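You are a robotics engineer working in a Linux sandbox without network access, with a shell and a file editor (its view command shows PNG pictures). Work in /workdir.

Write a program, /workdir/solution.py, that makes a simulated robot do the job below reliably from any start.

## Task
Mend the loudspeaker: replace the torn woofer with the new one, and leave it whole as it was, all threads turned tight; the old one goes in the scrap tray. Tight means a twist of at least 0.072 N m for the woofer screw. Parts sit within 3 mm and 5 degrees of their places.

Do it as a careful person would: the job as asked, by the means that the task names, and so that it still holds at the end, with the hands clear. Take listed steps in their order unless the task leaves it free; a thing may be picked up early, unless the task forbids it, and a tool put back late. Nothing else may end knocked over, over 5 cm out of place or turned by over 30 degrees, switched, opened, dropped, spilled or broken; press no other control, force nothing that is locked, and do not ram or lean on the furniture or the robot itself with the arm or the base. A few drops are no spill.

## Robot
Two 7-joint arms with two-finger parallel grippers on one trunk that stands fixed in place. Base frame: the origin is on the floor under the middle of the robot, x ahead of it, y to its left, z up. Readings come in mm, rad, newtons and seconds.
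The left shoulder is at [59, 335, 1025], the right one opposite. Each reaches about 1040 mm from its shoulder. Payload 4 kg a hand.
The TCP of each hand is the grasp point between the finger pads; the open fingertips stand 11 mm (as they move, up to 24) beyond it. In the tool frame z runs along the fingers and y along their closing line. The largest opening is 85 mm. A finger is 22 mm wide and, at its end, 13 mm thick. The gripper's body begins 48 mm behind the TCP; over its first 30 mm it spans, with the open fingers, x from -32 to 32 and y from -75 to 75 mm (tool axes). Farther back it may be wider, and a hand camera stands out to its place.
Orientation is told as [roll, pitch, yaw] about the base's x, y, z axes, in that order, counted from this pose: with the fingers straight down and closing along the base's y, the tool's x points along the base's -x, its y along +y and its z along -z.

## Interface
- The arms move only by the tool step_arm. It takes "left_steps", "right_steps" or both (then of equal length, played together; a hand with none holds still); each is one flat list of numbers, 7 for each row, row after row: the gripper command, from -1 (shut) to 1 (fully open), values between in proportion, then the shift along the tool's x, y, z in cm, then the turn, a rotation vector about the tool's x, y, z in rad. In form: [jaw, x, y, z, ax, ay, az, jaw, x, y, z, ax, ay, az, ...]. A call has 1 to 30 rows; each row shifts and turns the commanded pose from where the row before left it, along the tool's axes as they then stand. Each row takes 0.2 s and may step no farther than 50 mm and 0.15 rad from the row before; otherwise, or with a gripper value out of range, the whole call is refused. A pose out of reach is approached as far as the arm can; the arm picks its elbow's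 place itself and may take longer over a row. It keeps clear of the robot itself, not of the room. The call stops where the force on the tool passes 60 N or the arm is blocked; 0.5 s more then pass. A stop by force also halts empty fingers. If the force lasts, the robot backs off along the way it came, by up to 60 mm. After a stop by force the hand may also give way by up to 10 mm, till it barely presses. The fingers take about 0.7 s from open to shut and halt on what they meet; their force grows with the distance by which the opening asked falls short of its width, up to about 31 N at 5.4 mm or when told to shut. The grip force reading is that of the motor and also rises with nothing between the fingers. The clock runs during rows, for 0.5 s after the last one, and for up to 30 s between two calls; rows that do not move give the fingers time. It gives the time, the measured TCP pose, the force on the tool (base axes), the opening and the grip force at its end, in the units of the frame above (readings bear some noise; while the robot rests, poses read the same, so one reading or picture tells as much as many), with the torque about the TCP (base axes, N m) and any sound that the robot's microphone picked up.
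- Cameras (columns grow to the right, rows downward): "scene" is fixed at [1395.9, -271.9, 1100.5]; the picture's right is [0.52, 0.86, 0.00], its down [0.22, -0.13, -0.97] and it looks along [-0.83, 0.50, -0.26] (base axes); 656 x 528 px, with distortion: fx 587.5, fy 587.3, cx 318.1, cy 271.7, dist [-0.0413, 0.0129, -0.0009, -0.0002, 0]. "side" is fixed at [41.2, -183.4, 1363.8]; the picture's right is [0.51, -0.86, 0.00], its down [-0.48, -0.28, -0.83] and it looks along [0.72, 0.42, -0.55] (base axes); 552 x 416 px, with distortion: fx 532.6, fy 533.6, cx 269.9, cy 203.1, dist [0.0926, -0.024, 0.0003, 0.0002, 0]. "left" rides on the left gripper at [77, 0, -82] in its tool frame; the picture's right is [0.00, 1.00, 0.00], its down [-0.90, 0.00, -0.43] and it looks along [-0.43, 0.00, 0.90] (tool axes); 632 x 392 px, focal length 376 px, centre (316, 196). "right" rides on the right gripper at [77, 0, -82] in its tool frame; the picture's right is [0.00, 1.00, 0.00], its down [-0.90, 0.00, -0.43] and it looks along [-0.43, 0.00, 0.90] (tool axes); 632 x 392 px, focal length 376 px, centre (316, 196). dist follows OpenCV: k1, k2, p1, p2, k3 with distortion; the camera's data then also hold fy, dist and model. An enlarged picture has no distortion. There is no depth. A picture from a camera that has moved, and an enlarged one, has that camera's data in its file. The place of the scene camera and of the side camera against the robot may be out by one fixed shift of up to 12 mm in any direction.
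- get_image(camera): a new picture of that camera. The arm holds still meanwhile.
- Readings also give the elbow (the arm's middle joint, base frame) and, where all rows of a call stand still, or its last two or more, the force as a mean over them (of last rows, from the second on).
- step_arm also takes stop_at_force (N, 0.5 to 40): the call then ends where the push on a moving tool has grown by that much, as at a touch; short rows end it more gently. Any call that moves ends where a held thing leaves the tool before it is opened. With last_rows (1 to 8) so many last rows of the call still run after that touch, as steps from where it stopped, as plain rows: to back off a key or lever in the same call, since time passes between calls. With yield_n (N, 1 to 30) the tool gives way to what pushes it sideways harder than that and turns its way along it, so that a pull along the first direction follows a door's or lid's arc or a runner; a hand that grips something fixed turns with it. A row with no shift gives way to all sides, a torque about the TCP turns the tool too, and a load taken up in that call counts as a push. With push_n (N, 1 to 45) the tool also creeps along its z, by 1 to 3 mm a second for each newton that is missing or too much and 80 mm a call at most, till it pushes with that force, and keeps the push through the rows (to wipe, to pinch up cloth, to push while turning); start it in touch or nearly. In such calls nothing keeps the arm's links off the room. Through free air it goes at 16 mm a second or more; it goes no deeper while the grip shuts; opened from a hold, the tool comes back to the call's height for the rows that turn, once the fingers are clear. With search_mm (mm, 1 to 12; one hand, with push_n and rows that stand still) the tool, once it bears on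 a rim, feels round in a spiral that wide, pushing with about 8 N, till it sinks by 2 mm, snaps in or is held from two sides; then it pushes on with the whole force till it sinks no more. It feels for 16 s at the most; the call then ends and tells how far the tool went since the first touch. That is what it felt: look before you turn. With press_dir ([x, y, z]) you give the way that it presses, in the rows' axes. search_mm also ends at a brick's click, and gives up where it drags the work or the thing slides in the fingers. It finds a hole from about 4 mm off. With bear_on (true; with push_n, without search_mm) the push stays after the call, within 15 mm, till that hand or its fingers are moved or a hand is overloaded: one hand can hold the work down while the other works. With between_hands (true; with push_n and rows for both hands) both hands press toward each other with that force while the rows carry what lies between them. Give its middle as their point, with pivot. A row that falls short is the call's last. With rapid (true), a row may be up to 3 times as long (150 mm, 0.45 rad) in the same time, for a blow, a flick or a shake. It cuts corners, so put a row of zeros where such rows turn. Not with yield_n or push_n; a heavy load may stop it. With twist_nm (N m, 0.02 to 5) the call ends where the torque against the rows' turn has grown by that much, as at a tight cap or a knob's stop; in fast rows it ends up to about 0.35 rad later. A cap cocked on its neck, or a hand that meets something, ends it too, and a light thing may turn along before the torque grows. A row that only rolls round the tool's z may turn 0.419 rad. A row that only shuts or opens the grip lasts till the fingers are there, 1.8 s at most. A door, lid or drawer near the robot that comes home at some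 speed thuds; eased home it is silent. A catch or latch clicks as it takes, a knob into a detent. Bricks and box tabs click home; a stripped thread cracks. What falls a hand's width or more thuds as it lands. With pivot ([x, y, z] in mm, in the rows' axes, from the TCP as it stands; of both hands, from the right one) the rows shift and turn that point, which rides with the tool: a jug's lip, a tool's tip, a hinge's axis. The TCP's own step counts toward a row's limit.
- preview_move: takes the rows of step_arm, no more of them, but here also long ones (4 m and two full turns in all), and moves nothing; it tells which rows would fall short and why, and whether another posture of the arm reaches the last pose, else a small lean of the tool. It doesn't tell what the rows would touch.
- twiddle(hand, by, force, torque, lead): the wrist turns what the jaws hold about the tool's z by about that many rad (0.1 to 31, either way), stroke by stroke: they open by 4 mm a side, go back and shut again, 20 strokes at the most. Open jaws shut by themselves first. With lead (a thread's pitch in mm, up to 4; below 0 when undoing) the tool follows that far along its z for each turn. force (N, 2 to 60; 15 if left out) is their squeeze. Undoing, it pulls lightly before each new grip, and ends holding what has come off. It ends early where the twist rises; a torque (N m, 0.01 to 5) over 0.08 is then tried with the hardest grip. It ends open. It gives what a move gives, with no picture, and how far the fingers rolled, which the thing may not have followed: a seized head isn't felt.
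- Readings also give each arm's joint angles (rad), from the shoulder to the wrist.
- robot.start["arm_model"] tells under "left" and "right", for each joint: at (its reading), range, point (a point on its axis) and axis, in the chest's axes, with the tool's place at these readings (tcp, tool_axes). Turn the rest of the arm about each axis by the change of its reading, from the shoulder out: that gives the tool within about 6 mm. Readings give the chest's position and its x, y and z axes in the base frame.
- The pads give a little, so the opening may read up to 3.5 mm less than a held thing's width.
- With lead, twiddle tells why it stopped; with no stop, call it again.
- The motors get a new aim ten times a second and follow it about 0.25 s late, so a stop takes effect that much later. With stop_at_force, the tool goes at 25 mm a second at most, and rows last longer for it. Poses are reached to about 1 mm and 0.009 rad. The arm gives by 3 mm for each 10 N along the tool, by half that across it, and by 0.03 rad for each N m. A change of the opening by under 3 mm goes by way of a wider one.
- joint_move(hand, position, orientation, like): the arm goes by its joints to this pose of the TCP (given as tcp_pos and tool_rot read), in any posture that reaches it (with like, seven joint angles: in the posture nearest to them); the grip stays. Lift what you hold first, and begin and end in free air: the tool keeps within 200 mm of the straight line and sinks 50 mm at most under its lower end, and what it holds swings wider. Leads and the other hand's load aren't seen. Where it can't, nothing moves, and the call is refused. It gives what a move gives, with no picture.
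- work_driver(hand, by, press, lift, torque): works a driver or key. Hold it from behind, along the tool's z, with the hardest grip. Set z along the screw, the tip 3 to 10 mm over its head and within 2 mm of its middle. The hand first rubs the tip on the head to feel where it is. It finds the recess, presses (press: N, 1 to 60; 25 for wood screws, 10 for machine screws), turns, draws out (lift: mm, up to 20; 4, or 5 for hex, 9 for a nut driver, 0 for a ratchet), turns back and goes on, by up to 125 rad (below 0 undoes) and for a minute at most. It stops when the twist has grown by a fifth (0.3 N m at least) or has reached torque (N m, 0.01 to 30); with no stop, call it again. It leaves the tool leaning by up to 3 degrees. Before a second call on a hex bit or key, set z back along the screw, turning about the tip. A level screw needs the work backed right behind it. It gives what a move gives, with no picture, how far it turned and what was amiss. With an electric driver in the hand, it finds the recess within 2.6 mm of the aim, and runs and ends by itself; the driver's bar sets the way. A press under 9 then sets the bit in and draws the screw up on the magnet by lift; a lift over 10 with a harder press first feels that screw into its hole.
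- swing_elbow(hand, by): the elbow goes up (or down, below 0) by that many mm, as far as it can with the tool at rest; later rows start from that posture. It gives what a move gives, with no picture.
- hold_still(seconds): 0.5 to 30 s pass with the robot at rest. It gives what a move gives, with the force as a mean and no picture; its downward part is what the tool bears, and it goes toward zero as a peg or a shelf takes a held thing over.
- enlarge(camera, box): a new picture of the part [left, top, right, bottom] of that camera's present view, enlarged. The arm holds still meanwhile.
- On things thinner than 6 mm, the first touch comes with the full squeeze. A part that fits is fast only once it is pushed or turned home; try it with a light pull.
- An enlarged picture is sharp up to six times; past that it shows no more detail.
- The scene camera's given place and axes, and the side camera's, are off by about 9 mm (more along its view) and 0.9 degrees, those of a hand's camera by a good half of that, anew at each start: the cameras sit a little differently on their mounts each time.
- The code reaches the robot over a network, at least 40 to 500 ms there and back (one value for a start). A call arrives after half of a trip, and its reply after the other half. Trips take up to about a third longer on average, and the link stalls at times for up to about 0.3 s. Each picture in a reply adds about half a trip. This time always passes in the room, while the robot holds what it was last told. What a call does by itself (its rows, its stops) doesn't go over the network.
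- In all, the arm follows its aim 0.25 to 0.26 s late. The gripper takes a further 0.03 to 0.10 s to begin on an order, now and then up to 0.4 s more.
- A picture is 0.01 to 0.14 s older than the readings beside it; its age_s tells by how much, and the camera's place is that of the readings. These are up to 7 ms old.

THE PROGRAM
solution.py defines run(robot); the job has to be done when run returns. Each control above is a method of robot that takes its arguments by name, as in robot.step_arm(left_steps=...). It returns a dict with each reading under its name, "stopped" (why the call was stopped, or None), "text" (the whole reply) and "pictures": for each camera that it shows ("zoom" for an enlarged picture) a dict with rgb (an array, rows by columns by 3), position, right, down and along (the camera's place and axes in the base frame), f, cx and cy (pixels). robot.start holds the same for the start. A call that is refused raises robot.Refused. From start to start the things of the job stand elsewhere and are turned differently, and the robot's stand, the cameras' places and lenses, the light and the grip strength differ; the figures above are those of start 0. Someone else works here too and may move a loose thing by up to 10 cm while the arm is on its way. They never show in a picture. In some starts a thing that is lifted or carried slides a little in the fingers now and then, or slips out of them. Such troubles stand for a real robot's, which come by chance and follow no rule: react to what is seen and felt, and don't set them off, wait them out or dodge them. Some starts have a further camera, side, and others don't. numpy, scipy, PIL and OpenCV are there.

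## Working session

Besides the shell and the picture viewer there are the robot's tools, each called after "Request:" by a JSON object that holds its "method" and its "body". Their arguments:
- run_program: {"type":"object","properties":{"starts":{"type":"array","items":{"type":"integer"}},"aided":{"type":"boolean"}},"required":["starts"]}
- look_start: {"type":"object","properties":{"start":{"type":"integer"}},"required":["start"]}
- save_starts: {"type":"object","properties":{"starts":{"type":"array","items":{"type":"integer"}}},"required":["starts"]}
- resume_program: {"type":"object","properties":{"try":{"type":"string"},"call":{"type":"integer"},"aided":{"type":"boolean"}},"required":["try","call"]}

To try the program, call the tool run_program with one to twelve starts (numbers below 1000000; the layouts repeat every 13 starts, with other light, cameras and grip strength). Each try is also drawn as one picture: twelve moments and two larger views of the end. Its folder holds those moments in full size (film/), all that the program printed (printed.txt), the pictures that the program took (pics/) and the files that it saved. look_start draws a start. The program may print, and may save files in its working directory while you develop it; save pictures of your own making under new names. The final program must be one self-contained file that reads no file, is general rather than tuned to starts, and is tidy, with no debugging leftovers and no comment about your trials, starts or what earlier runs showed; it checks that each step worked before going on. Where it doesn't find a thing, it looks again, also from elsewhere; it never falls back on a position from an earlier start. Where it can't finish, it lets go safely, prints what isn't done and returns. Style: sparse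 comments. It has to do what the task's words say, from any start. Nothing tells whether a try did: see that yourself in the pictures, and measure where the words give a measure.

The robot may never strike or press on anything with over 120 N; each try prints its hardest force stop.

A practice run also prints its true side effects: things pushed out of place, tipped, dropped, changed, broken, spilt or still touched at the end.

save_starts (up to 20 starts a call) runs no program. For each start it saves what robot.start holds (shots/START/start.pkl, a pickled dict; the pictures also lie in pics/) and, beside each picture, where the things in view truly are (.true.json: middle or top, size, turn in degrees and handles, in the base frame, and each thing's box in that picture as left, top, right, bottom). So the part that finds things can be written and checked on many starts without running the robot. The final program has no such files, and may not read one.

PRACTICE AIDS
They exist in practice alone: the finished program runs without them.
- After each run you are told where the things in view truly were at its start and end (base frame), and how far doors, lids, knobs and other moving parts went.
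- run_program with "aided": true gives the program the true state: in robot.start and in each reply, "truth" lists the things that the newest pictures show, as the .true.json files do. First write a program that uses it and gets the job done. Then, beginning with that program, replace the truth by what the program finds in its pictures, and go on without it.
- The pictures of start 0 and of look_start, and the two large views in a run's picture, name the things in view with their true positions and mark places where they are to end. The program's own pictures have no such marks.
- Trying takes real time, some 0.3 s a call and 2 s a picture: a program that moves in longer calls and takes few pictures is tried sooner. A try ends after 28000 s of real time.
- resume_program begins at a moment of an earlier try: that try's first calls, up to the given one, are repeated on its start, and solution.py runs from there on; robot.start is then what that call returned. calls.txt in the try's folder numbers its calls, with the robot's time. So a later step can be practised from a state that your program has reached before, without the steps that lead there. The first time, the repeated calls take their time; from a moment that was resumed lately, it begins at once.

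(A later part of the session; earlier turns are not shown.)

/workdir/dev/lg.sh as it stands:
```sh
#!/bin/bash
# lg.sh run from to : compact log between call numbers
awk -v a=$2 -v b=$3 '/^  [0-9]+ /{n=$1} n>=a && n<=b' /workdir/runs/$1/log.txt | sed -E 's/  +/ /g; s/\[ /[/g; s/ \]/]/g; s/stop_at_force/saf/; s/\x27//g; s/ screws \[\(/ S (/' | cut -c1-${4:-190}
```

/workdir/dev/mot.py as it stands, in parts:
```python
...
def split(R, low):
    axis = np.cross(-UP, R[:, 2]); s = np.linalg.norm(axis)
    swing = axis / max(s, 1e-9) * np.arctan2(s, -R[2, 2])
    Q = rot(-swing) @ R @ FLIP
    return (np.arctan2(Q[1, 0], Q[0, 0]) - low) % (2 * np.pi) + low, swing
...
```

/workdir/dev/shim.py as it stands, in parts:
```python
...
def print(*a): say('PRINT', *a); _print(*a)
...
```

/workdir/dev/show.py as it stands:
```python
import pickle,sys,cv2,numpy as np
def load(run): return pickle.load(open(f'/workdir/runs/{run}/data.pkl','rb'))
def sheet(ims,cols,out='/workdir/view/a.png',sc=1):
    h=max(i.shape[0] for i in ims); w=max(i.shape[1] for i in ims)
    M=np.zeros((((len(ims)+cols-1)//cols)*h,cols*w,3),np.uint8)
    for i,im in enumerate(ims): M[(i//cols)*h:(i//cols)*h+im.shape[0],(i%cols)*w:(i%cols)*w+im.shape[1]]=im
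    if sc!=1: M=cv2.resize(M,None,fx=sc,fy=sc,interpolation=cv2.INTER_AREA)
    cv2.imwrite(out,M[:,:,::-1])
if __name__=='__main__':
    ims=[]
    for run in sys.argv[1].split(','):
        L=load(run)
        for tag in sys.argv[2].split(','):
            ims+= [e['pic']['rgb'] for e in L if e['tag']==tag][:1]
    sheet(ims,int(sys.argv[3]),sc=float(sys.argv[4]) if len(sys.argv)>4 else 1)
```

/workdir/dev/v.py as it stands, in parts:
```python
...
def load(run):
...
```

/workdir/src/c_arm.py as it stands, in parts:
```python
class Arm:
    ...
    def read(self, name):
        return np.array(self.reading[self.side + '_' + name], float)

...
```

```bash
cd /workdir; grep -E "accepted|refused" runs/030_start0/log.txt; dev/lg.sh 030_start71 57 200 170 | grep -vE "settle|get_image|enlarge|# cabinet"
```

```text
# accepted 0 0.001
# accepted 0 0.005
# accepted 0 0.02
# accepted 0 0.06
# accepted 0.1 0
# refused 1.0 0 row 1 steps farther than a row can; nothing moved
 57 128 undo l 14 [678. 0.7 895.1] F [-0.1 -0.4 1.6] Tz -0.03 w 8.7 j 0.34 2.37 
 58 133 undo l 12 [678.3 1.1 895.7] F [0. 2.9 2.5] Tz 0.03 w 8.7 j 0.36 -2.29 
 59 140 undo l 14 [678.7 1. 895.3] F [0.7 -0.5 0.4] Tz 0.02 w 8.7 j 0.33 2.38 
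 60 145 undo l 12 [678.5 0.8 895.7] F [0.1 1.2 3.6] Tz 0.03 w 8.7 j 0.36 -2.28 
 61 152 undo l 14 [679. 1.1 895.3] F [1.2 -0.3 1.5] Tz -0.01 w 8.7 j 0.34 2.39 
 62 158 undo l 12 [678.3 0.3 895.7] F [0.2 -0.2 1.8] Tz -0.04 w 8.7 j 0.37 -2.28 
 63 164 undo l 14 [678.4 0.9 895.8] F [0. 0.4 -1.1] Tz -0.05 w 8.7 j 0.34 2.38 
 64 170 undo l 12 [678.5 1. 895.8] F [0.6 -0.3 2.5] Tz 0.04 w 8.7 j 0.37 -2.28 
 65 176 undo l 14 [678.7 1. 895.3] F [2. 0. 2.7] Tz -0.01 w 8.7 j 0.32 2.40 
 66 182 undo l 12 [678.9 0.5 895.3] F [0.9 -0.1 1.8] Tz 0.03 w 8.7 j 0.35 -2.28 
 67 189 undo l 14 [678.8 0.6 895.3] F [-0.3 -0.1 0.] Tz 0.02 w 8.7 j 0.34 2.36 
 68 194 undo l 12 [678.7 1. 895.3] F [0.2 0.4 0.8] Tz 0.0 w 8.7 j 0.36 -2.26 
 69 195 undo/withdraw l 2 [678.7 1. 895.3] F [-0.3 0.5 0.8] Tz 0.0 w 20.1 j 0.36 -2.27 
 70 197 undo/withdraw l 3 [677.7 1. 907.2] F [0.5 0.7 0.] Tz 0.02 w 20.1 j 0.32 -2.28 
 71 203 undo/withdraw l 30 [678.1 0.9 907.7] F [0.1 0.2 -0.1] Tz 0.02 w 20.1 j 0.29 1.77 
 72 205 undo/withdraw l 6 [677.9 0.7 907.4] F [-0.2 -0.2 -0.5] Tz 0.0 w 20.1 j 0.30 2.45 
 73 207 undo/withdraw l 4 [678.1 1.7 940.4] F [0.4 0.4 0.4] Tz -0.01 w 20.1 j 1.00 2.49 
 74 209 screw_stands/look_at_screw l 6 [676.3 0.3 911.5] F [0.5 -0.3 0.1] Tz -0.06 w 24.0 j 1.00 2.56 
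# head [-0.2 0.2] true (array([-0.12, 0.14, 0.03]), 0, 139.0)
# loose [677.92 1.06 879.97]
 76 211 park_screw/pick_screw/find_cabinet l 8 [616.6 77.7 1028.8] F [0.9 -0.4 -0.2] Tz -0.02 w 24.0 j 1.11 2.58 
 78 214 park_screw/pick_screw/look_at_screw l 7 [677.4 0.2 913.] F [0.2 -0.3 0.] Tz -0.02 w 24.0 j 1.00 2.57 
# head [0.56 0.23] true (array([0.05, 0.25, 0.03]), 0, 139.0)
 80 215 park_screw/pick_screw l 2 [677.5 0.5 909.1] F [-0.1 -0.6 0.5] Tz -0.03 w 23.7 j 1.00 2.56 
# put miss [-0.19 -0.51 1.08]
 81 216 park_screw/pick_screw l 4 {saf: 3} [677.9 0.7 900.3] F [-0.7 0. 0.1] Tz 0.01 w 24.1 j 1.02 2.56 
 82 218 park_screw/pick_screw l 2 [677.6 0.8 897.1] F [0.1 -0.6 0.3] Tz 0.0 w 24.1 j 1.02 2.56 
# put miss [-0.09 -0.21 -0.92]
 83 219 park_screw/pick_screw l 4 [677.7 0.7 897.4] F [-0.6 0.6 0.6] Tz 0.04 w 8.7 j 1.02 2.56 
 84 221 park_screw/pick_screw l 5 {saf: 6} [678.9 1.3 909.1] F [0.1 0.8 -0.3] Tz -0.02 w 8.7 j 1.00 2.56 
 85 222 park_screw/pick_screw l 3 [677.4 0.8 925.9] F [-0.4 -0.4 -0.5] Tz 0.01 w 8.7 j 0.98 2.57 
 86 224 park_screw/carry_screw l 7 [693.5 126.4 912.2] F [-1.4 -0.1 0.7] Tz 0.01 w 8.7 j 1.17 2.57 
# head [-0.23 -0.36] true (array([-0.14, -0.65, 0.23]), 0, 149.0)
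 89 226 park_screw l 2 [693.7 125.9 905.] F [-0.6 -0.1 0.6] Tz 0.0 w 8.7 j 1.18 2.57 
# put miss [0.77 0.35 -0.4]
 90 228 park_screw l 7 {saf: 1.5} [692.3 125.9 903.6] F [-0.6 -0.1 0.6] Tz -0.01 w 8.7 j 1.19 2.56 !! [TOUCH]
 91 229 park_screw/release_screw l 4 [692.4 125.8 903.6] F [0.2 -0.3 -0.4] Tz -0.03 w 24.0 j 1.19 2.56 
 92 231 park_screw/release_screw l 3 [692.1 125.6 918.2] F [0.5 -0.5 0.1] Tz -0.02 w 24.0 j 1.17 2.56 
# head [-0.88 -0.11] true (array([-0.57, 0.2 , 0.03]), 0, 149.0)
 94 233 insert_screw/pick_screw/find_cabinet l 7 [616.9 78.4 1029.4] F [-0.3 -0.8 -0.9] Tz 0.02 w 24.0 j 1.13 2.56 
 96 235 insert_screw/pick_screw/look_at_screw l 7 [692.1 125.6 917.9] F [-0.1 -0.5 0.] Tz 0.03 w 24.0 j 1.18 2.56 
# head [0.04 0.24] true (array([0.33, 0.37, 0.03]), 0, 149.0)
 98 237 insert_screw/pick_screw l 2 [692. 125.9 914.] F [0.5 0.7 -0.2] Tz 0.03 w 24.0 j 1.18 2.55 
# put miss [0.15 0.18 -0.02]
 99 238 insert_screw/pick_screw l 4 {saf: 3} [692.2 125.8 906.3] F [-0.1 0.2 -0.5] Tz 0.06 w 24.0 j 1.19 2.55 
 100 239 insert_screw/pick_screw l 2 [692.3 126.1 904.5] F [0. 0.2 0.4] Tz 0.03 w 24.0 j 1.20 2.55 
# put miss [0.45 0.38 0.48]
 101 241 insert_screw/pick_screw l 4 [692.3 126.1 904.6] F [-0.6 -0.1 -0.2] Tz -0.02 w 8.9 j 1.20 2.55 
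 102 242 insert_screw/pick_screw l 5 {saf: 6} [692.5 125.3 916.9] F [0.1 0.3 0.2] Tz -0.01 w 8.9 j 1.18 2.55 
 103 244 insert_screw/pick_screw l 2 [692.3 125.2 926.8] F [0.2 0.3 -0.4] Tz 0.0 w 8.9 j 1.16 2.55 
 104 246 insert_screw/carry_screw l 7 [677.7 0.6 912.6] F [-0.4 0.6 -0.2] Tz -0.02 w 8.9 j 0.99 2.55 
# head [0.26 -0.19] true (array([0.12, 0.33, 0.03]), 1, 139.0)
 107 247 insert_screw/feed l 2 [677.8 0.9 907.2] F [0.1 0.2 0.1] Tz 0.01 w 8.9 j 1.00 2.54 
# put miss [0.13 0.27 -0.4]
 108 250 insert_screw/feed l 10 {saf: 1.5} [677.5 0.7 898.] F [0.4 0.3 1.5] Tz 0.03 w 8.9 j 1.01 2.54 !! [TOUCH]
# feed True [-0.17 0.07 -0.6]
 109 252 insert_screw/release_screw l 4 [677.5 0.7 898.] F [0.6 0.3 -0.4] Tz -0.02 w 24.1 j 1.01 2.54 
 110 253 insert_screw/release_screw l 3 [677.5 0.5 912.5] F [0.1 -0.1 -0.3] Tz 0.01 w 24.1 j 0.99 2.54 
# head [-0.08 -0.33] true (array([0.14, 0.3 , 0.03]), 0, 139.0)
 112 256 tighten/straddle/find_cabinet l 8 [616.3 78.4 1030.6] F [-1.1 0.6 -0.5] Tz -0.04 w 24.1 j 1.11 2.56 
 114 258 tighten/straddle/screw_stands/look_at_screw l 7 [676.5 -1.7 913.] F [0.4 0.1 0.5] Tz 0.0 w 24.1 j 0.99 2.53 
# head [-0.31 -0.03] true (array([0.21, 0.61, 0.03]), 0, 139.0)
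 116 260 tighten/straddle l 5 [677.7 0.5 908.1] F [0.1 -0.1 0.5] Tz 0.0 w 18.0 j 0.32 2.45 
# put miss [0.22 0.15 -0.17]
 117 262 tighten/straddle l 5 {saf: 4} [677.1 -0.4 898.3] F [0.5 0.4 0.] Tz -0.01 w 18.0 j 0.37 2.45 
 118 263 tighten/straddle l 2 [677.2 -0.2 897.1] F [-0.8 -0.1 -0.4] Tz 0.05 w 18.0 j 0.37 2.45 
# put miss [-0.23 -0.54 -0.67]
 119 265 tighten/straddle l 9 {saf: 2} [676.6 0.5 895.1] F [-0.3 -0.3 1.1] Tz 0.01 w 18.0 j 0.38 2.45 !! [TOUCH]
 120 272 tighten l 14 [678.3 -0.1 896.] F [-0.3 -0.6 1.] Tz 0.03 w 8.7 j 0.36 -2.26 
 121 278 tighten l 12 {twist_nm: 0.11} [678.8 0.8 895.3] F [1.9 2.7 -2.2] Tz 0.02 w 8.7 j 0.32 2.37 
 122 284 tighten l 14 [678.1 -0.6 897.5] F [2.6 -0.2 0.2] Tz -0.01 w 9.5 j 0.38 -2.25 
 123 290 tighten l 12 {twist_nm: 0.11} [679.1 0.6 896.7] F [1.6 2. -0.7] Tz 0.05 w 9.5 j 0.35 2.35 
 124 298 tighten l 14 [678.4 -0.2 897.7] F [-0.7 1.3 2.4] Tz -0.02 w 8.9 j 0.34 -2.27 
 125 303 tighten l 12 {twist_nm: 0.11} [678.7 0.7 897.1] F [2.1 2.1 2.4] Tz 0.0 w 8.9 j 0.36 2.40 
 126 310 tighten l 14 [678.3 -0.3 897.1] F [0.9 -0.2 2.3] Tz 0.01 w 8.9 j 0.36 -2.25 
 127 315 tighten l 12 {twist_nm: 0.11} [678.7 0.7 896.6] F [1.9 2.3 1.8] Tz 0.0 w 8.9 j 0.35 2.39 
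 128 322 tighten l 14 [677.9 -0. 896.1] F [1.2 1.2 -0.1] Tz 0.02 w 8.9 j 0.38 -2.25 
 129 327 tighten l 12 {twist_nm: 0.11} [678.2 0.5 895.8] F [2. 2.4 0.] Tz 0.01 w 8.9 j 0.35 2.37 
 130 334 tighten l 14 [677.9 -0.2 895.8] F [0.2 0.2 -0.2] Tz -0.02 w 8.9 j 0.37 -2.25 
 131 339 tighten l 12 {twist_nm: 0.11} [678.5 0.7 895.2] F [1.7 1.7 0.] Tz 0.0 w 8.9 j 0.34 2.37 
 132 346 tighten l 14 [678.2 -0.1 896.5] F [-0.9 -0.4 0.6] Tz 0.0 w 8.9 j 0.36 -2.28 
 133 352 tighten l 12 {twist_nm: 0.11} [678.7 0.5 895.5] F [1.1 1.8 -1.2] Tz -0.03 w 8.9 j 0.35 2.39 
 134 358 tighten l 14 [678.3 -1. 899.3] F [0. -0.6 3.7] Tz 0.01 w 0.1 j 0.35 -2.28 
 135 360 tighten/withdraw l 2 [677.6 -0.1 896.] F [-0.3 0.6 -0.3] Tz 0.02 w 19.9 j 0.38 -2.27 
 136 361 tighten/withdraw l 3 [678.3 -0.8 908.3] F [0.6 0.2 -0.4] Tz 0.01 w 19.9 j 0.31 -2.28 
 137 367 tighten/withdraw l 30 [678.6 0. 908.1] F [0.1 0.5 -0.3] Tz 0.02 w 19.9 j 0.32 1.77 
 138 369 tighten/withdraw l 6 [677.9 -0.5 907.2] F [-0.6 0. -0.5] Tz 0.02 w 19.9 j 0.30 2.44 
 139 371 tighten/withdraw l 4 [678.1 0.2 941.5] F [0.4 -0.1 -0.3] Tz 0.0 w 19.9 j 1.00 2.45 
 140 373 tighten/straddle/find_cabinet l 7 [614.8 76.7 1031.2] F [-0.8 0.2 0.8] Tz -0.04 w 19.9 j 1.12 2.53 
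 142 376 tighten/straddle/screw_stands/look_at_screw l 7 [677.3 0.6 912.8] F [0.7 0.1 -0.1] Tz 0.01 w 23.9 j 0.99 2.52 
# head [-4.52 0.1] true (array([0.12, -0.39, -3.97]), 0, 32.0)
 144 378 tighten/straddle l 5 [678.1 0.7 908.9] F [-0.4 0. 0.8] Tz -0.01 w 17.8 j 0.31 2.46 
# put miss [0.23 0.27 0.63]
 145 379 tighten/straddle l 5 {saf: 4} [677.8 1.1 898.8] F [0.2 0.3 -1.] Tz -0.01 w 17.8 j 0.36 2.45 
 146 380 tighten/straddle l 2 [677.9 0.9 897.7] F [-0.7 0. -0.3] Tz 0.03 w 17.8 j 0.36 2.44 
# put miss [0.03 0.47 -0.07]
 147 383 tighten/straddle l 9 {saf: 2} [678. 0.8 895.4] F [0.1 -0.4 0.4] Tz -0.02 w 17.8 j 0.37 2.44 !! [TOUCH]
 148 389 tighten l 14 [678. 0.3 896.1] F [-0.6 0.6 -0.4] Tz 0.0 w 9.2 j 0.35 -2.26 
 149 395 tighten l 12 {twist_nm: 0.11} [678.7 0.7 895.6] F [0.2 -1.2 -1.5] Tz 0.0 w 9.2 j 0.34 2.38 
 150 402 tighten l 14 [678. 0.4 898.7] F [-1. 0.4 2.8] Tz -0.02 w 0.0 j 0.35 -2.27 
 151 404 tighten/withdraw l 2 [678.2 0.9 895.9] F [-0.1 -0.6 0.4] Tz -0.03 w 19.8 j 0.37 -2.27 
 152 405 tighten/withdraw l 3 [678.4 1.6 908.3] F [-0.4 -1. -0.1] Tz 0.0 w 19.8 j 0.32 -2.28 
 153 412 tighten/withdraw l 30 [678.7 0.5 909.] F [-0.3 0.1 0.1] Tz -0.04 w 19.8 j 0.31 1.78 
 154 414 tighten/withdraw l 6 [679. 0.5 908.6] F [0.8 -0.8 0.9] Tz 0.0 w 19.8 j 0.28 2.46 
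 155 416 tighten/withdraw l 4 [678.2 0.2 941.] F [0.6 0.1 0.6] Tz 0.02 w 19.8 j 1.00 2.47 
 156 418 tighten/straddle/find_cabinet l 7 [615.5 77.3 1030.2] F [0.9 0.2 -0.1] Tz -0.03 w 19.8 j 1.12 2.58 
 158 420 tighten/straddle/screw_stands/look_at_screw l 7 [676.6 1. 913.4] F [0.1 0. -0.4] Tz -0.01 w 23.9 j 1.00 2.55 
# head [-4.55 0.17] true (array([0.43, -0.3 , -4.97]), 0, 132.0)
 160 422 tighten/straddle l 5 [677.6 -0.2 908.1] F [-1.2 -0.9 -0.5] Tz 0.02 w 18.1 j 0.32 2.45 
# put miss [0.07 -0.45 -0.17]
 161 424 tighten/straddle l 5 {saf: 4} [678.1 0.8 897.1] F [0. 0.4 0.1] Tz -0.01 w 18.1 j 0.36 2.46 
 162 425 tighten/straddle l 2 [678.3 0.7 897.3] F [0.5 -0.7 -0.4] Tz 0.01 w 18.1 j 0.36 2.46 
 163 426 tighten/straddle l 2 [677.5 0.2 897.2] F [-1. 0.5 0.8] Tz 0.0 w 18.1 j 0.36 2.46 
# put miss [-0.15 -0.19 -0.57]
 164 428 tighten/straddle l 9 {saf: 2} [677.2 0.3 895.3] F [-0.3 -0.4 0.7] Tz 0.02 w 18.1 j 0.37 2.46 !! [TOUCH]
 165 435 tighten l 14 [677.9 0.8 896.6] F [-0.7 2.2 -0.6] Tz -0.03 w 8.7 j 0.39 -2.24 
 166 444 tighten l 12 {twist_nm: 0.11} [678. 0.4 896.4] F [0. -0.4 -0.2] Tz -0.03 w 8.7 j 0.37 2.34 
 167 450 tighten l 14 [678. 0.3 895.9] F [2.1 0.2 0.8] Tz -0.02 w 8.7 j 0.42 -2.25 
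 168 458 tighten l 12 {twist_nm: 0.11} [676.9 -0.5 898.7] F [0.5 0.6 1.6] Tz 0.0 w 0.2 j 0.38 0.97 !! [stopped in row 10 (left hand): the held thing left the tool; the co
PRINT not done: the hand lost what it held
```

```bash
cd /workdir && for r in 67 76; do echo == $r; dev/lg.sh 030_start$r 118 300 150 | grep -vE "settle|get_image|enlarge|# cabinet|withdraw|find_cab|put miss|look_at" | grep -vE "straddle . [0-9]+ \[" ; done
```

```text
== 67
# head [0.02 0.05] true (array([0.49, -0.03, -0.31]), 0, 145.0)
 122 272 tighten/straddle l 5 {saf: 4} [670.8 -15.1 899.7] F [0.3 -1.4 -0.1] Tz 0.02 w 17.6 j 0.34 2.46 
 124 276 tighten/straddle l 9 {saf: 2} [670.6 -14.8 895.3] F [-0.1 0.3 1.2] Tz 0.02 w 17.6 j 0.36 2.46 !! [TOUCH]
 125 282 tighten l 14 [670.7 -15.2 897.3] F [2.5 -1.3 2.1] Tz 0.03 w 8.9 j 0.39 -2.25 
 126 288 tighten l 12 {twist_nm: 0.11} [671.3 -14.8 896.6] F [-0.4 0.1 -0.4] Tz 0.0 w 8.9 j 0.34 2.39 
 127 294 tighten l 14 [670.9 -14.8 896.4] F [0. 0.5 0.5] Tz 0.01 w 8.9 j 0.36 -2.29 
 128 300 tighten l 12 {twist_nm: 0.11} [670.7 -15. 895.6] F [-1.3 0.3 0.2] Tz -0.02 w 8.9 j 0.35 2.36 
 129 307 tighten l 14 [670.7 -15.1 896.] F [-0.2 0.1 -0.4] Tz -0.01 w 8.9 j 0.37 -2.25 
 130 313 tighten l 12 {twist_nm: 0.11} [670.7 -15.1 895.3] F [0. 0.6 -0.8] Tz -0.03 w 8.9 j 0.35 2.35 
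 131 320 tighten l 14 [670.9 -15. 897.] F [1. 2. 0.1] Tz -0.03 w 8.9 j 0.38 -2.27 
 132 326 tighten l 12 {twist_nm: 0.11} [670.7 -15.3 896.5] F [-0.6 0. -0.1] Tz 0.02 w 8.9 j 0.35 2.35 
 133 332 tighten l 14 [670.6 -14.9 897.7] F [1.6 -0.4 -0.2] Tz -0.03 w 8.9 j 0.38 -2.26 
 134 338 tighten l 12 {twist_nm: 0.11} [670.7 -14.9 897.] F [-0.4 -0.1 0.5] Tz -0.02 w 8.9 j 0.34 2.38 
 135 345 tighten l 14 [670.9 -15.2 897.5] F [-0.6 -1.3 0.9] Tz 0.0 w 8.9 j 0.36 -2.27 
 136 351 tighten l 12 {twist_nm: 0.11} [671. -14.8 896.7] F [-0.1 -0.8 -0.1] Tz 0.05 w 8.9 j 0.35 2.35 
 137 358 tighten l 14 [671.1 -15.9 896.9] F [-0.6 -1.2 1.2] Tz -0.02 w 8.9 j 0.35 -2.29 
 138 363 tighten l 12 {twist_nm: 0.11} [671.7 -14.6 896.2] F [2.2 1.5 0.] Tz -0.02 w 8.9 j 0.34 2.37 
 139 370 tighten l 14 [670.7 -15. 897.] F [-0.4 0. 2.3] Tz 0.0 w 8.9 j 0.36 -2.27 
 140 375 tighten l 12 {twist_nm: 0.11} [671.1 -14.8 896.3] F [-0.1 0.3 0.9] Tz 0.08 w 8.9 j 0.34 2.38 
 141 382 tighten l 14 [670.6 -13.9 895.9] F [0.6 1.2 -0.9] Tz -0.01 w 8.9 j 0.38 -2.26 
 142 383 tighten l 12 {twist_nm: 0.11} [670.7 -14.3 895.9] F [1.1 -0.2 0.8] Tz -0.02 w 8.9 j 0.38 -2.08 !! [TWIST stopped in row 2 (]
 143 389 tighten l 12 [670.3 -15.2 896.4] F [-1.7 -2.1 1.5] Tz -0.01 w 8.9 j 0.34 1.80 
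 144 394 tighten l 21 {twist_nm: 0.11} [670.8 -14.8 896.4] F [0.3 0.2 0.9] Tz 0.0 w 8.9 j 0.33 2.11 !! [TWIST stopped in row 13 ]
# head [0.14 0.17] true (array([0.49, -0.03, -0.31]), 0, 121.0)
# head [0.79 -0.07] true (array([0.64, -0.16, -0.31]), 0, 121.0)
 158 418 straddle r 5 {saf: 4} [670.5 -15.3 898.2] F [0.2 -0.2 0.4] Tz 0.01 w 18.5 j 0.52 2.33 
 163 425 straddle r 9 {saf: 2} [671.1 -14.3 894.9] F [-0.8 -1. 1.] Tz 0.01 w 18.5 j 0.51 2.33 !! [TOUCH]
 164 431 r 13 [670.8 -14.7 895.1] F [-2.7 -0.6 0.6] Tz -0.03 w 8.7 j 0.55 -1.60 
 165 432 r 1 [670.8 -14.6 895.1] F [-2.2 -1. 1.4] Tz -0.04 w 8.7 j 0.54 -1.60 
 166 433 r 1 [670.8 -14.7 895.1] F [-2.9 -0.6 -0.2] Tz 0.0 w 8.7 j 0.55 -1.60 
 167 434 r 1 [670.8 -14.7 895.1] F [-2.3 -0.6 0.] Tz 0.06 w 8.7 j 0.55 -1.60 
 168 435 r 1 [670.8 -14.7 895.] F [-2.7 -0.4 0.6] Tz -0.02 w 8.7 j 0.55 -1.60 
 169 436 r 1 [670.8 -14.7 895.] F [-2.8 -1.3 -0.2] Tz -0.02 w 8.7 j 0.55 -1.60 
# TORQUE -0.004 42.2
 170 439 r 12 [670.9 -14.8 895.1] F [0.8 -0.8 0.8] Tz 0.04 w 8.7 j 0.53 -1.89 
 171 440 r 1 [670.9 -14.8 895.1] F [-0.7 0.5 0.4] Tz 0.05 w 8.7 j 0.53 -1.89 
 172 440 r 1 [670.9 -14.8 895.1] F [0.2 -0.6 0.] Tz 0.02 w 8.7 j 0.53 -1.89 
 173 441 r 1 [670.9 -14.8 895.1] F [0.1 -0.6 -0.1] Tz 0.04 w 8.7 j 0.53 -1.89 
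 174 442 r 1 [670.9 -14.8 895.1] F [0.2 -0.3 -0.4] Tz 0.05 w 8.7 j 0.53 -1.89 
 175 443 r 1 [670.9 -14.8 895.1] F [0.6 0.6 0.2] Tz 0.02 w 8.7 j 0.53 -1.89 
# TORQUE 0.036 43.0
 176 446 r 11 [670.8 -14.7 895.3] F [0.9 -0.6 -1.1] Tz 0.0 w 8.7 j 0.55 -2.18 
 177 447 r 1 [670.7 -14.7 895.3] F [-0.1 0.6 0.3] Tz 0.03 w 8.7 j 0.55 -2.18 
 178 448 r 1 [670.8 -14.7 895.3] F [-0.8 0.4 0.2] Tz -0.03 w 8.7 j 0.55 -2.18 
 179 449 r 1 [670.7 -14.8 895.3] F [-0.2 -0.1 -0.2] Tz -0.01 w 8.7 j 0.55 -2.18 
 180 450 r 1 [670.7 -14.8 895.3] F [-0.6 -0.1 0.9] Tz -0.03 w 8.7 j 0.55 -2.18 
 181 451 r 1 [670.7 -14.8 895.3] F [-0.8 -0.1 -0.8] Tz 0.0 w 8.7 j 0.55 -2.18 
# TORQUE -0.008 42.7
# head [0.03 -0.04] true (array([0.64, -0.16, -0.31]), 0, 120.0)
PRINT done
== 76
# head [0.07 0.18] true (array([-0.07, 0.68, -0.22]), 0, 148.0)
 120 273 insert_screw/pick_screw l 2 [696.8 98.3 915.4] F [0.4 0.1 -0.1] Tz -0.01 w 23.4 j 1.10 2.33 
 121 274 insert_screw/pick_screw l 4 {saf: 3} [697. 97.7 906.9] F [-0.5 0.2 -0.2] Tz 0.01 w 23.4 j 1.11 2.33 
 122 275 insert_screw/pick_screw l 2 [696.9 97.6 904.8] F [0.1 -0.2 0.1] Tz -0.03 w 23.4 j 1.11 2.33 
 123 276 insert_screw/pick_screw l 2 [697.8 99.2 905.3] F [-0.7 -0.5 0.5] Tz -0.01 w 23.4 j 1.11 2.33 
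 124 277 insert_screw/pick_screw l 2 [697.7 99. 904.5] F [0.6 -0.4 0.5] Tz -0.01 w 23.4 j 1.11 2.33 
 125 278 insert_screw/pick_screw l 2 [698.3 98. 904.3] F [0.3 -0.8 0.3] Tz 0.0 w 23.4 j 1.11 2.33 
 126 280 insert_screw/pick_screw l 4 [698.3 98.1 904.4] F [0. -0.6 0.8] Tz -0.01 w 9.1 j 1.11 2.33 
 127 281 insert_screw/pick_screw l 5 {saf: 6} [696.6 97.8 917.] F [-0.7 -0.1 -0.7] Tz 0.0 w 9.1 j 1.10 2.34 
 128 282 insert_screw/pick_screw l 2 [696.5 98.1 927.8] F [-1.1 -0.5 -1.2] Tz 0.03 w 9.1 j 1.08 2.35 
 129 284 insert_screw/carry_screw l 7 [691.5 -28.8 912.6] F [0.8 0.7 1.] Tz -0.01 w 9.1 j 0.83 2.39 
# head [0.77 0.16] true (array([0.57, -0.01, -0.42]), 1, 139.0)
 132 286 insert_screw/feed l 2 [691.8 -28.9 906.8] F [-0.6 0.4 -0.7] Tz 0.01 w 9.1 j 0.84 2.38 
 133 287 insert_screw/feed l 2 [692.8 -28.4 907.7] F [-0.3 -0.5 -0.2] Tz 0.0 w 9.1 j 0.82 2.39 
 134 289 insert_screw/feed l 10 {saf: 1.5} [693.4 -28.6 900.2] F [-0.1 -0.5 -0.4] Tz -0.02 w 9.1 j 0.83 2.39 !! [TOUCH]
 135 290 insert_screw/feed l 2 [693.7 -28.8 903.7] F [0.1 -0.6 -0.2] Tz 0.02 w 9.1 j 0.82 2.39 
 136 291 insert_screw/feed l 2 [693.5 -28.6 902.8] F [0.2 0.1 -0.3] Tz 0.01 w 9.1 j 0.83 2.38 
 137 293 insert_screw/feed l 6 {saf: 1.5} [692.6 -28.9 897.9] F [-1.9 0.6 -0.2] Tz 0.02 w 9.1 j 0.84 2.38 !! [TOUCH]
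# feed True [-0.05 -0.04 -0.5]
 138 294 insert_screw/release_screw l 4 [693.2 -29.8 897.7] F [-0.4 0.1 -0.1] Tz -0.01 w 23.5 j 0.84 2.38 
 139 296 insert_screw/release_screw l 3 [693.1 -28.7 913.1] F [0.1 -0.2 -1.2] Tz 0.01 w 23.5 j 0.81 2.39 
# head [0.14 -0.1] true (array([-0.62, -0.37, -0.22]), 0, 138.0)
# head [-0.21 0.37] true (array([-0.54, 0.06, -0.22]), 0, 138.0)
 149 312 tighten/straddle r 5 {saf: 4} [692.1 -30.2 898.1] F [-0.1 0.1 -0.5] Tz -0.01 w 17.6 j 0.36 2.38 
 151 316 tighten/straddle r 9 {saf: 2} [691.9 -28.9 895.2] F [-0.4 0.2 0.8] Tz -0.02 w 17.6 j 0.36 2.38 !! [TOUCH]
 152 317 tighten r 3 [691.8 -28.6 896.6] F [-0.6 0.7 1.6] Tz 0.0 w 9.4 j 0.35 2.39 
 153 322 tighten r 12 {twist_nm: 0.11} [692.3 -29.3 895.8] F [-0.4 -1.9 2.9] Tz 0.01 w 8.8 j 0.38 -2.27 
 154 330 tighten r 14 [692.9 -29. 895.3] F [0.5 0. 3.6] Tz -0.04 w 8.8 j 0.34 2.36 
 155 331 tighten r 12 {twist_nm: 0.11} [692.8 -29.4 895.3] F [0.4 -0.2 -0.1] Tz -0.03 w 8.8 j 0.35 1.73 !! [TWIST stopped in row 3 (]
 156 337 tighten r 11 [692.4 -28.2 895.2] F [3.6 2.1 1.1] Tz 0.0 w 8.8 j 0.38 -1.68 
 157 342 tighten r 21 {twist_nm: 0.11} [692.7 -28.2 895.1] F [-1. 0.2 0.] Tz -0.02 w 8.8 j 0.37 -2.27 
 158 349 tighten r 14 [692.5 -28.8 895.4] F [-0.4 1.4 3.1] Tz -0.03 w 8.8 j 0.37 2.35 
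 159 351 tighten r 12 {twist_nm: 0.11} [692.7 -28.5 895.3] F [-0.1 1.6 0.3] Tz -0.04 w 8.8 j 0.35 1.09 !! [TWIST stopped in row 4 (]
 160 356 tighten r 9 [692.5 -28.8 895.4] F [1.6 1.5 -0.4] Tz -0.04 w 8.8 j 0.40 -1.63 
 161 361 tighten r 21 {twist_nm: 0.11} [692.5 -28.8 895.3] F [1.5 -1.8 0.4] Tz 0.03 w 8.8 j 0.39 -2.23 
 162 367 tighten r 14 [691.5 -28.9 895.3] F [1.9 2.3 0.6] Tz 0.0 w 8.8 j 0.38 2.35 
 163 370 tighten r 12 {twist_nm: 0.11} [692.5 -28.1 895.2] F [-0.6 0.8 -0.1] Tz -0.02 w 8.8 j 0.35 1.13 !! [TWIST stopped in row 4 (]
 164 374 tighten r 10 [692.2 -28.5 895.3] F [-0.4 -0.6 -0.3] Tz -0.01 w 8.8 j 0.40 -1.64 
 165 380 tighten r 21 {twist_nm: 0.11} [692.6 -28.7 895.3] F [0.6 0.4 3.6] Tz 0.06 w 8.8 j 0.38 -2.23 
 166 387 tighten r 14 [692.6 -29.1 895.5] F [0.8 1.7 -0.9] Tz -0.02 w 8.8 j 0.38 2.36 
 167 389 tighten r 12 {twist_nm: 0.11} [692.5 -29.2 895.3] F [1.3 0.7 0.6] Tz -0.06 w 8.8 j 0.36 1.00 !! [TWIST stopped in row 4 (]
 168 394 tighten r 9 [692.3 -28. 895.4] F [-1.5 0. 2.8] Tz 0.02 w 8.8 j 0.39 -1.68 
 169 400 tighten r 21 {twist_nm: 0.11} [692.8 -28.2 895.3] F [1.1 2.1 0.6] Tz 0.01 w 8.8 j 0.38 -2.27 
 170 407 tighten r 14 [692. -29. 895.4] F [0.3 -0.5 -0.8] Tz 0.01 w 8.8 j 0.36 2.37 
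 171 411 tighten r 12 {twist_nm: 0.11} [692.8 -29. 895.3] F [1.9 0. 0.3] Tz 0.0 w 8.8 j 0.37 -0.75 !! [TWIST stopped in row 9 (]
 172 414 tighten r 5 [692.4 -28.5 895.4] F [-1. -0.1 3.4] Tz 0.0 w 8.8 j 0.36 -1.67 
 173 421 tighten r 21 {twist_nm: 0.11} [692.5 -28.6 895.3] F [2.3 0.5 -1.1] Tz -0.02 w 8.8 j 0.38 -2.25 
 174 428 tighten r 14 [692.3 -28.9 895.4] F [0.3 0.7 0.2] Tz 0.0 w 8.8 j 0.37 2.36 
 175 429 tighten r 12 {twist_nm: 0.11} [692.4 -28.9 895.3] F [0.2 -0.6 0.3] Tz 0.02 w 8.8 j 0.36 1.65 !! [TWIST stopped in row 3 (]
 176 434 tighten r 11 [692.4 -28.8 895.5] F [-1.1 0. -0.3] Tz -0.03 w 9.2 j 0.38 -1.65 
 177 439 tighten r 21 {twist_nm: 0.11} [692.4 -28.9 895.4] F [-0.1 0.4 0.] Tz -0.02 w 9.2 j 0.40 -2.24 
 178 446 tighten r 14 [691.4 -29. 896.4] F [0.5 -0.5 0.1] Tz 0.04 w 9.2 j 0.38 2.38 
 179 451 tighten r 12 {twist_nm: 0.11} [691.8 -29.8 896.2] F [0.8 0.1 3.3] Tz 0.01 w 8.9 j 0.40 -2.25 
 180 458 tighten r 14 [692.3 -29.3 895.4] F [1.4 1.4 -0.2] Tz 0.0 w 8.9 j 0.37 2.35 
 181 461 tighten r 12 {twist_nm: 0.11} [692.3 -29.1 895.2] F [-0.3 -0.3 0.3] Tz -0.01 w 8.9 j 0.34 0.79 !! [TWIST stopped in row 5 (]
 182 465 tighten r 9 [692.2 -29.1 895.3] F [-3. -0.7 1.1] Tz -0.03 w 8.9 j 0.38 -1.66 
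 183 471 tighten r 21 {twist_nm: 0.11} [692.3 -29.1 895.2] F [0.5 -0.5 0.6] Tz -0.02 w 8.9 j 0.38 -2.22 !! [TWIST stopped in row 21 ]
# head [1.85 0.23] true (array([-0.54, 0.06, 1.78]), 0, -152.0)
# head [2.13 0.22] true (array([-0.3 , 0.08, 1.78]), 0, -152.0)
 200 508 straddle r 5 {saf: 4} [691.4 -27. 898.9] F [0. -0.3 0.5] Tz 0.02 w 17.5 j 0.36 2.46 
 204 513 straddle r 9 {saf: 2} [693.5 -29.4 895.1] F [-0.3 -0.3 0.2] Tz 0.0 w 17.5 j 0.36 2.47 !! [TOUCH]
 205 519 r 13 [692.3 -28.3 896.4] F [-0.5 2.7 1.4] Tz -0.02 w 8.9 j 0.36 -1.66 
 206 520 r 1 [692.2 -28.3 896.4] F [1.3 3.4 1.5] Tz 0.05 w 8.9 j 0.36 -1.66 
 207 520 r 1 [692.2 -28.3 896.4] F [0.6 3.3 1.5] Tz 0.02 w 8.9 j 0.36 -1.66 
 208 521 r 1 [692.2 -28.3 896.4] F [0.4 2.6 1.8] Tz -0.02 w 8.9 j 0.36 -1.66 
 209 522 r 1 [692.2 -28.3 896.4] F [0.4 2.3 1.7] Tz -0.02 w 8.9 j 0.36 -1.66 
 210 523 r 1 [692.2 -28.3 896.4] F [0.3 2.5 0.6] Tz -0.01 w 8.9 j 0.36 -1.66 
# TORQUE 0.004 44.9
 211 525 r 11 [692.6 -28.4 896.4] F [-0.1 1.4 2.1] Tz -0.02 w 8.9 j 0.35 -1.95 
 212 526 r 1 [692.6 -28.4 896.3] F [-0.6 0.3 3.6] Tz 0.01 w 8.9 j 0.35 -1.95 
 213 527 r 1 [692.6 -28.4 896.3] F [-0.1 0.4 3.2] Tz 0.01 w 8.9 j 0.35 -1.95 
 214 528 r 1 [692.6 -28.5 896.3] F [0.5 0.5 2.9] Tz 0.01 w 8.9 j 0.35 -1.95 
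 215 528 r 1 [692.6 -28.4 896.3] F [0.5 0.8 1.4] Tz -0.05 w 8.9 j 0.35 -1.95 
 216 529 r 1 [692.5 -28.4 896.3] F [-0.2 1.5 2.4] Tz -0.02 w 8.9 j 0.35 -1.95 
# TORQUE -0.008 44.8
 217 532 r 12 [692.7 -28.5 896.3] F [2.9 2.7 0.4] Tz 0.0 w 8.9 j 0.38 -2.24 
 218 533 r 1 [692.7 -28.5 896.3] F [2.8 2.3 1.1] Tz 0.0 w 8.9 j 0.38 -2.24 
 219 534 r 1 [692.7 -28.6 896.3] F [2.5 2.3 0.6] Tz 0.03 w 8.9 j 0.38 -2.23 
 220 535 r 1 [692.7 -28.6 896.3] F [2.2 2. 1.4] Tz 0.0 w 8.9 j 0.38 -2.23 
 221 536 r 1 [692.6 -28.6 896.3] F [2.2 2.4 0.8] Tz -0.02 w 8.9 j 0.38 -2.23 
 222 536 r 1 [692.6 -28.6 896.3] F [2.4 2.6 0.4] Tz 0.0 w 8.9 j 0.38 -2.24 
# TORQUE 0.002 45.1
# head [1.86 0.13] true (array([-0.3 , 0.08, 1.78]), 0, 176.0)
PRINT done
```

```bash
cd /workdir && python - <<'E'
import pickle,numpy as np,glob,os
exec(open('/workdir/dev/v.py').read())
res={}
for r in sorted(glob.glob('runs/0[12]*_start*')):
    if not os.path.exists(r+'/data.pkl'): continue
    st=int(r.split('start')[1])
    if st in res: continue
    try: d=load(os.path.basename(r))
    except Exception as e: continue
    g=[e['read']['left_gripper_force'] for e in d if 'read' in e and 7<e['read']['left_width']<11 and e['read']['left_gripper_force']>5]
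    g2=[e['read']['left_gripper_force'] for e in d if 'read' in e and 38<e['read']['left_width']<47 and e['read']['left_gripper_force']>5]
    if g or g2: res[st]=(round(float(np.median(g)),1) if g else None, round(float(np.median(g2)),1) if g2 else None)
print(sorted(res.items()))
E
for r in 68 75 0; do echo == $r; dev/lg.sh 030_start$r 118 300 150 | grep -E " tighten . |PRINT|head" | tail -14; done
```

```text
[(0, (None, 30.8)), (1, (42.7, 42.5)), (2, (27.8, 27.7)), (3, (None, 24.9)), (5, (None, 35.3)), (6, (38.8, 38.4)), (10, (None, 32.5)), (12, (34.7, 34.7)), (13, (None, 32.0)), (14, (None, 25.1)), (15, (None, 33.7)), (16, (None, 38.3)), (17, (None, 35.3)), (18, (None, 32.7)), (19, (None, 36.8)), (20, (None, 29.9)), (21, (None, 24.8)), (22, (None, 43.2)), (24, (None, 29.6)), (27, (33.9, 33.6)), (28, (25.0, 24.7)), (29, (23.8, 23.8)), (30, (30.8, 30.4)), (32, (42.9, 42.6)), (33, (20.6, 20.8)), (34, (39.8, 39.2)), (35, (44.9, 44.1)), (36, (None, 24.6)), (37, (23.8, 23.4)), (38, (41.9, 41.2)), (44, (27.8, 27.6)), (46, (34.7, 34.6)), (47, (25.0, 25.0)), (48, (39.8, 39.2)), (49, (28.6, 28.6)), (50, (33.7, 33.7)), (51, (23.8, 23.8)), (52, (28.5, 28.4)), (53, (35.8, 35.6)), (54, (21.9, 21.7)), (55, (28.6, 28.9)), (56, (43.8, 43.3)), (58, (21.8, 21.8))]
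== 68
 138 378 tighten l 14 [720.4 63.2 899.3] F [0. 0.3 1.9] Tz 0.01 w 0.2 j 0.34 -2.27 
 147 enlarge tighten/straddle/screw_stands/look_at_screw/see_head
# head [-4.68 -0.59] true (array([-0.07, 0.31, -4.49]), 0, -13.0)
 152 412 tighten l 14 [720.4 63.3 895.8] F [-1.7 1.2 -0.6] Tz 0.02 w 8.8 j 0.32 -2.27 
 153 417 tighten l 12 {twist_nm: 0.11} [720.8 63. 895.8] F [-3.1 2.6 -0.6] Tz -0.02 w 8.8 j 0.26 2.40 
 154 424 tighten l 14 [721.3 62.8 899.] F [-0.9 -0.2 1.4] Tz -0.01 w 0.0 j 0.30 -2.26 
 163 enlarge tighten/straddle/screw_stands/look_at_screw/see_head
# head [-5.16 -1.13] true (array([-0.05, 0.05, -5.49]), 0, 95.0)
 169 459 tighten l 14 [720.7 62.8 898.8] F [1.3 0.3 2.9] Tz -0.02 w 0.0 j 0.36 -2.24 
 178 enlarge tighten/straddle/screw_stands/look_at_screw/see_head
# head [-5.12 -0.81] true (array([0. , 0.14, -5.49]), 0, 95.0)
 185 493 tighten l 14 [720.4 63.1 896.1] F [0.3 1. 0.3] Tz 0.02 w 8.7 j 0.37 -2.23 
 186 500 tighten l 12 {twist_nm: 0.11} [720.2 62.8 898.9] F [-0.2 0.1 0.3] Tz -0.02 w 0.1 j 0.34 0.59 !! [stopped in row 9 (left hand): the held thing
PRINT not done: the hand lost what it held
== 75
 213 606 tighten r 12 {twist_nm: 0.11} [685.9 -46.5 896.1] F [-0.2 0.1 -0.4] Tz 0.02 w 9.0 j 0.56 -2.14 
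 214 612 tighten r 14 [686.5 -47.3 895.5] F [1.2 1.8 -0.3] Tz 0.0 w 9.0 j 0.52 2.27 
 215 621 tighten r 12 {twist_nm: 0.11} [685.7 -46.7 896.] F [1.6 1.5 -1.6] Tz 0.07 w 9.0 j 0.56 -2.15 
 216 628 tighten r 14 [686.1 -47.1 895.3] F [-0.4 0.7 2.2] Tz 0.02 w 9.0 j 0.50 2.27 
 217 637 tighten r 12 {twist_nm: 0.11} [685.6 -47.6 895.7] F [0.2 0. -0.4] Tz -0.02 w 9.0 j 0.56 -2.15 
 218 644 tighten r 14 [685.9 -47.2 895.4] F [1.6 1.1 -0.7] Tz 0.0 w 9.0 j 0.53 2.25 
 219 653 tighten r 12 {twist_nm: 0.11} [685.8 -47.2 895.5] F [-1.9 -0.4 0.3] Tz -0.03 w 9.0 j 0.55 -2.14 
 229 enlarge tighten/straddle/screw_stands/look_at_screw/see_head
# head [-5.52 0.01] true (array([0.51, 0.32, -4.81]), 0, 95.0)
 237 690 tighten r 3 [684.2 -46.9 895.3] F [-0.6 0.9 0.] Tz 0.01 w 8.8 j 0.55 2.50 
 238 700 tighten r 12 {twist_nm: 0.11} [685.4 -47.5 896.] F [2.1 0.3 0.1] Tz 0.01 w 8.8 j 0.56 -2.14 
 239 707 tighten r 14 [684.9 -47.1 896.8] F [2.2 1.9 1.1] Tz -0.02 w 8.8 j 0.53 2.28 
 240 708 tighten r 12 {twist_nm: 0.11} [684.4 -48.1 898.8] F [0.8 -0.8 0.3] Tz 0.01 w 0.2 j 0.53 1.91 !! [stopped in row 2 (right hand): the held thin
PRINT not done: the hand lost what it held
== 0
# head [-4.68 -0.87] true (array([0.24, 0.18, -4.82]), 0, 172.0)
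 190 437 tighten l 14 [707.4 105.7 896.3] F [1.4 0.1 -0.2] Tz 0.02 w 8.8 j 0.56 -2.13 
 191 445 tighten l 12 {twist_nm: 0.11} [707. 106.1 895.8] F [-2.3 2.4 0.2] Tz 0.03 w 8.8 j 0.52 2.23 
 192 451 tighten l 14 [707.1 106.3 895.6] F [1.8 1. -0.5] Tz 0.02 w 8.8 j 0.56 -2.14 
 193 460 tighten l 12 {twist_nm: 0.11} [706.9 106.1 895.8] F [0.7 0.4 0.3] Tz 0.03 w 8.8 j 0.53 2.29 
 194 466 tighten l 14 [707.4 105.4 895.6] F [1.2 0.2 0.4] Tz 0.04 w 8.8 j 0.57 -2.14 
 195 475 tighten l 12 {twist_nm: 0.11} [707.3 106.3 895.9] F [0.4 1.1 -0.6] Tz 0.01 w 8.8 j 0.52 2.25 
 196 481 tighten l 14 [707.2 105.6 895.8] F [1. 0.3 -0.2] Tz 0.05 w 8.8 j 0.57 -2.15 
 197 490 tighten l 12 {twist_nm: 0.11} [706.9 106.1 895.7] F [-0.2 0.4 0.] Tz 0.06 w 8.8 j 0.51 2.25 
 198 496 tighten l 14 [707. 106. 895.4] F [2.1 0.7 0.7] Tz 0.04 w 8.8 j 0.57 -2.18 
 199 507 tighten l 12 {twist_nm: 0.11} [707.1 106.1 895.5] F [0. 0.2 -0.3] Tz -0.02 w 8.8 j 0.51 2.24 
 200 514 tighten l 14 [706.6 106.3 896.5] F [0.2 0.9 -0.2] Tz 0.05 w 8.8 j 0.58 -2.14 
 201 517 tighten l 12 {twist_nm: 0.11} [707.4 105.9 898.7] F [-0.2 1.1 0.2] Tz 0.02 w 0.0 j 0.53 -0.31 !! [stopped in row 6 (left hand): the held thin
PRINT not done: the hand lost what it held
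```

```bash
cd /workdir && for r in 68 71 75 67 0; do echo == $r $(python - <<E
exec(open('/workdir/dev/v.py').read())
d=load('030_start$r'); print(max(e['read']['left_gripper_force'] for e in d))
E
); grep "# head" runs/030_start$r/log.txt | sed -E 's/.*array\(\[[^,]*,[^,]*,([^]]*)\]\), [0-9]+, ([-0-9.]*)\)/\2/' | tr '\n' ' '; echo; done; sed -n '/def tighten/,/def pick_screw/p' src_driver/d_job.py; sed -n '/def press/,$p' src_driver/c_arm.py; sed -n '/def mend/,$p' src_driver/d_job.py; ls runs | sed 's/_start.*//' | uniq -c | tr '\n' ' '
```

```text
== 68 32.0
0.0 112.0 112.0 122.0 122.0 122.0 112.0 111.0 111.0 -13.0 95.0 95.0 
== 71 24.8
0.0 139.0 139.0 149.0 149.0 149.0 139.0 139.0 139.0 32.0 132.0 
== 75 29.0
10.0 10.0 132.0 132.0 138.0 138.0 138.0 129.0 129.0 129.0 114.0 95.0 
== 67 42.9
3.0 145.0 145.0 155.0 154.0 154.0 145.0 145.0 145.0 121.0 121.0 120.0 
== 0 30.6
2.0 120.0 120.0 130.0 130.0 130.0 119.0 118.0 118.0 -76.0 -76.0 172.0 
    def tighten(self, corner):
        """Run the screw down till the twist rises, then prove the twist once more: by hand, else by the motor."""
        hand = self.hand
        for attempt in range(4):
            self.seat_bit(corner, TIGHT_HEAD if attempt else LOOSE_HEAD, LOOSE_HEAD)
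            if self.bit_sits(corner, LOOSE_HEAD, LOOSE_HEAD):
                hand.press(12, rest=8)
            hand.twist(self.tip, -0.147, 0.005, 10, PROOF_TWIST)
            tight = self.bit_sits(corner, TIGHT_HEAD, TIGHT_HEAD, 4.5) and (
                hand.twist(self.tip, -0.29, 0.03, 4, PROOF_TWIST) or hand.twist(self.tip, -0.058, 0.004, 10, PROOF_TWIST))
            self.draw_bit(0.05)
            if tight:
                return
        raise Trouble('a screw did not come tight')

    # The screws

    def screw_attitude(self, head):
        """Beside the tweeter on the near side, the camera is swung away from the tool block."""
        x, y, _ = self.cabinet.local(head)
        return attitude(radial(head) + (1.2 if x < 0 and y > 60 else 0.5), 17 * DEG)

    def see_head(self, head, reach=6):
        """The top of an upright screw, if one shows within reach of that place."""
        view = self.enlarged(head, 14 + reach)
        rgb, points = view.from_above(head, reach + 4, 0.15)
        grey = cv2.GaussianBlur(np.nan_to_num(rgb.mean(2)), (0, 0), 1.5)
        radius = 0.15 * np.hypot(*np.mgrid[-24:25, -24:25])
        rim = cv2.erode(grey, np.uint8(abs(radius - 3.25) < 0.15))
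        recess = cv2.filter2D(grey, -1, (radius < 2.3) / np.sum(radius < 2.3))
        score = (rim - recess) / (rim + recess + 20) * (np.linalg.norm(points - head, axis=2) < reach)
        found = view.settle(SCREW_HEAD, Place(points.reshape(-1, 3)[score.argmax()], 0), (0.3, 0.2))
        return found.origin if score.max() + 0.3 * found.support > 0.24 else None

    def pick_screw(self, spot):
    def press(self, force, way=(), **options):
        stopped = self.play(way, push_n=force, press_dir=[float(v) for v in self.pose()[1].T @ -UP], **options)
        self.aim = self.pose()[0], self.aim[1]
        return stopped

    def twist(self, point, angle, turn, force, torque):
        """Press down and turn about the vertical through point; tells whether that torque came up."""
        return 'torque' in (self.press(force, self.turned(point, angle, turn), rest=0, twist_nm=torque) or '')


    def mend(self):
        self.get_ready()
        self.calibrate()
        self.find_cabinet()
        self.take_driver()
        was_inward = not self.green_shows()
        self.set_way(inward=False)
        for corner in CORNERS:
            self.undo(corner)
        self.stow_driver()
        parked = [self.park_screw(corner) for corner in PARKING]
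        self.scrap_old_woofer()
        self.fit_new_woofer()
        for corner in reversed(PARKING):
            self.insert_screw(parked.pop(), corner)
        self.take_driver()
        self.set_way(inward=True)
        for corner in CORNERS:
            self.tighten(corner)
        self.travel(self.station(np.pi / 2), self.tip, 175)
        self.set_way(was_inward)
        self.stow_driver()
        self.find_cabinet()
        self.hand.rise(60)


def run(robot):
    job = Job(robot)
    try:
        job.mend()
        print('done')
    except (Trouble, robot.Refused) as trouble:
        print('not done:', trouble)
      1 002       1 003       1 004       1 005       1 006       1 007       1 008       1 009       3 010       1 011       1 012       1 013       1 014       2 015      12 016       3 017       1 018       2 019       2 020       2 021       1 022       1 023       6 024       8 025      12 026       1 027       4 028       6 029       6 030 
```

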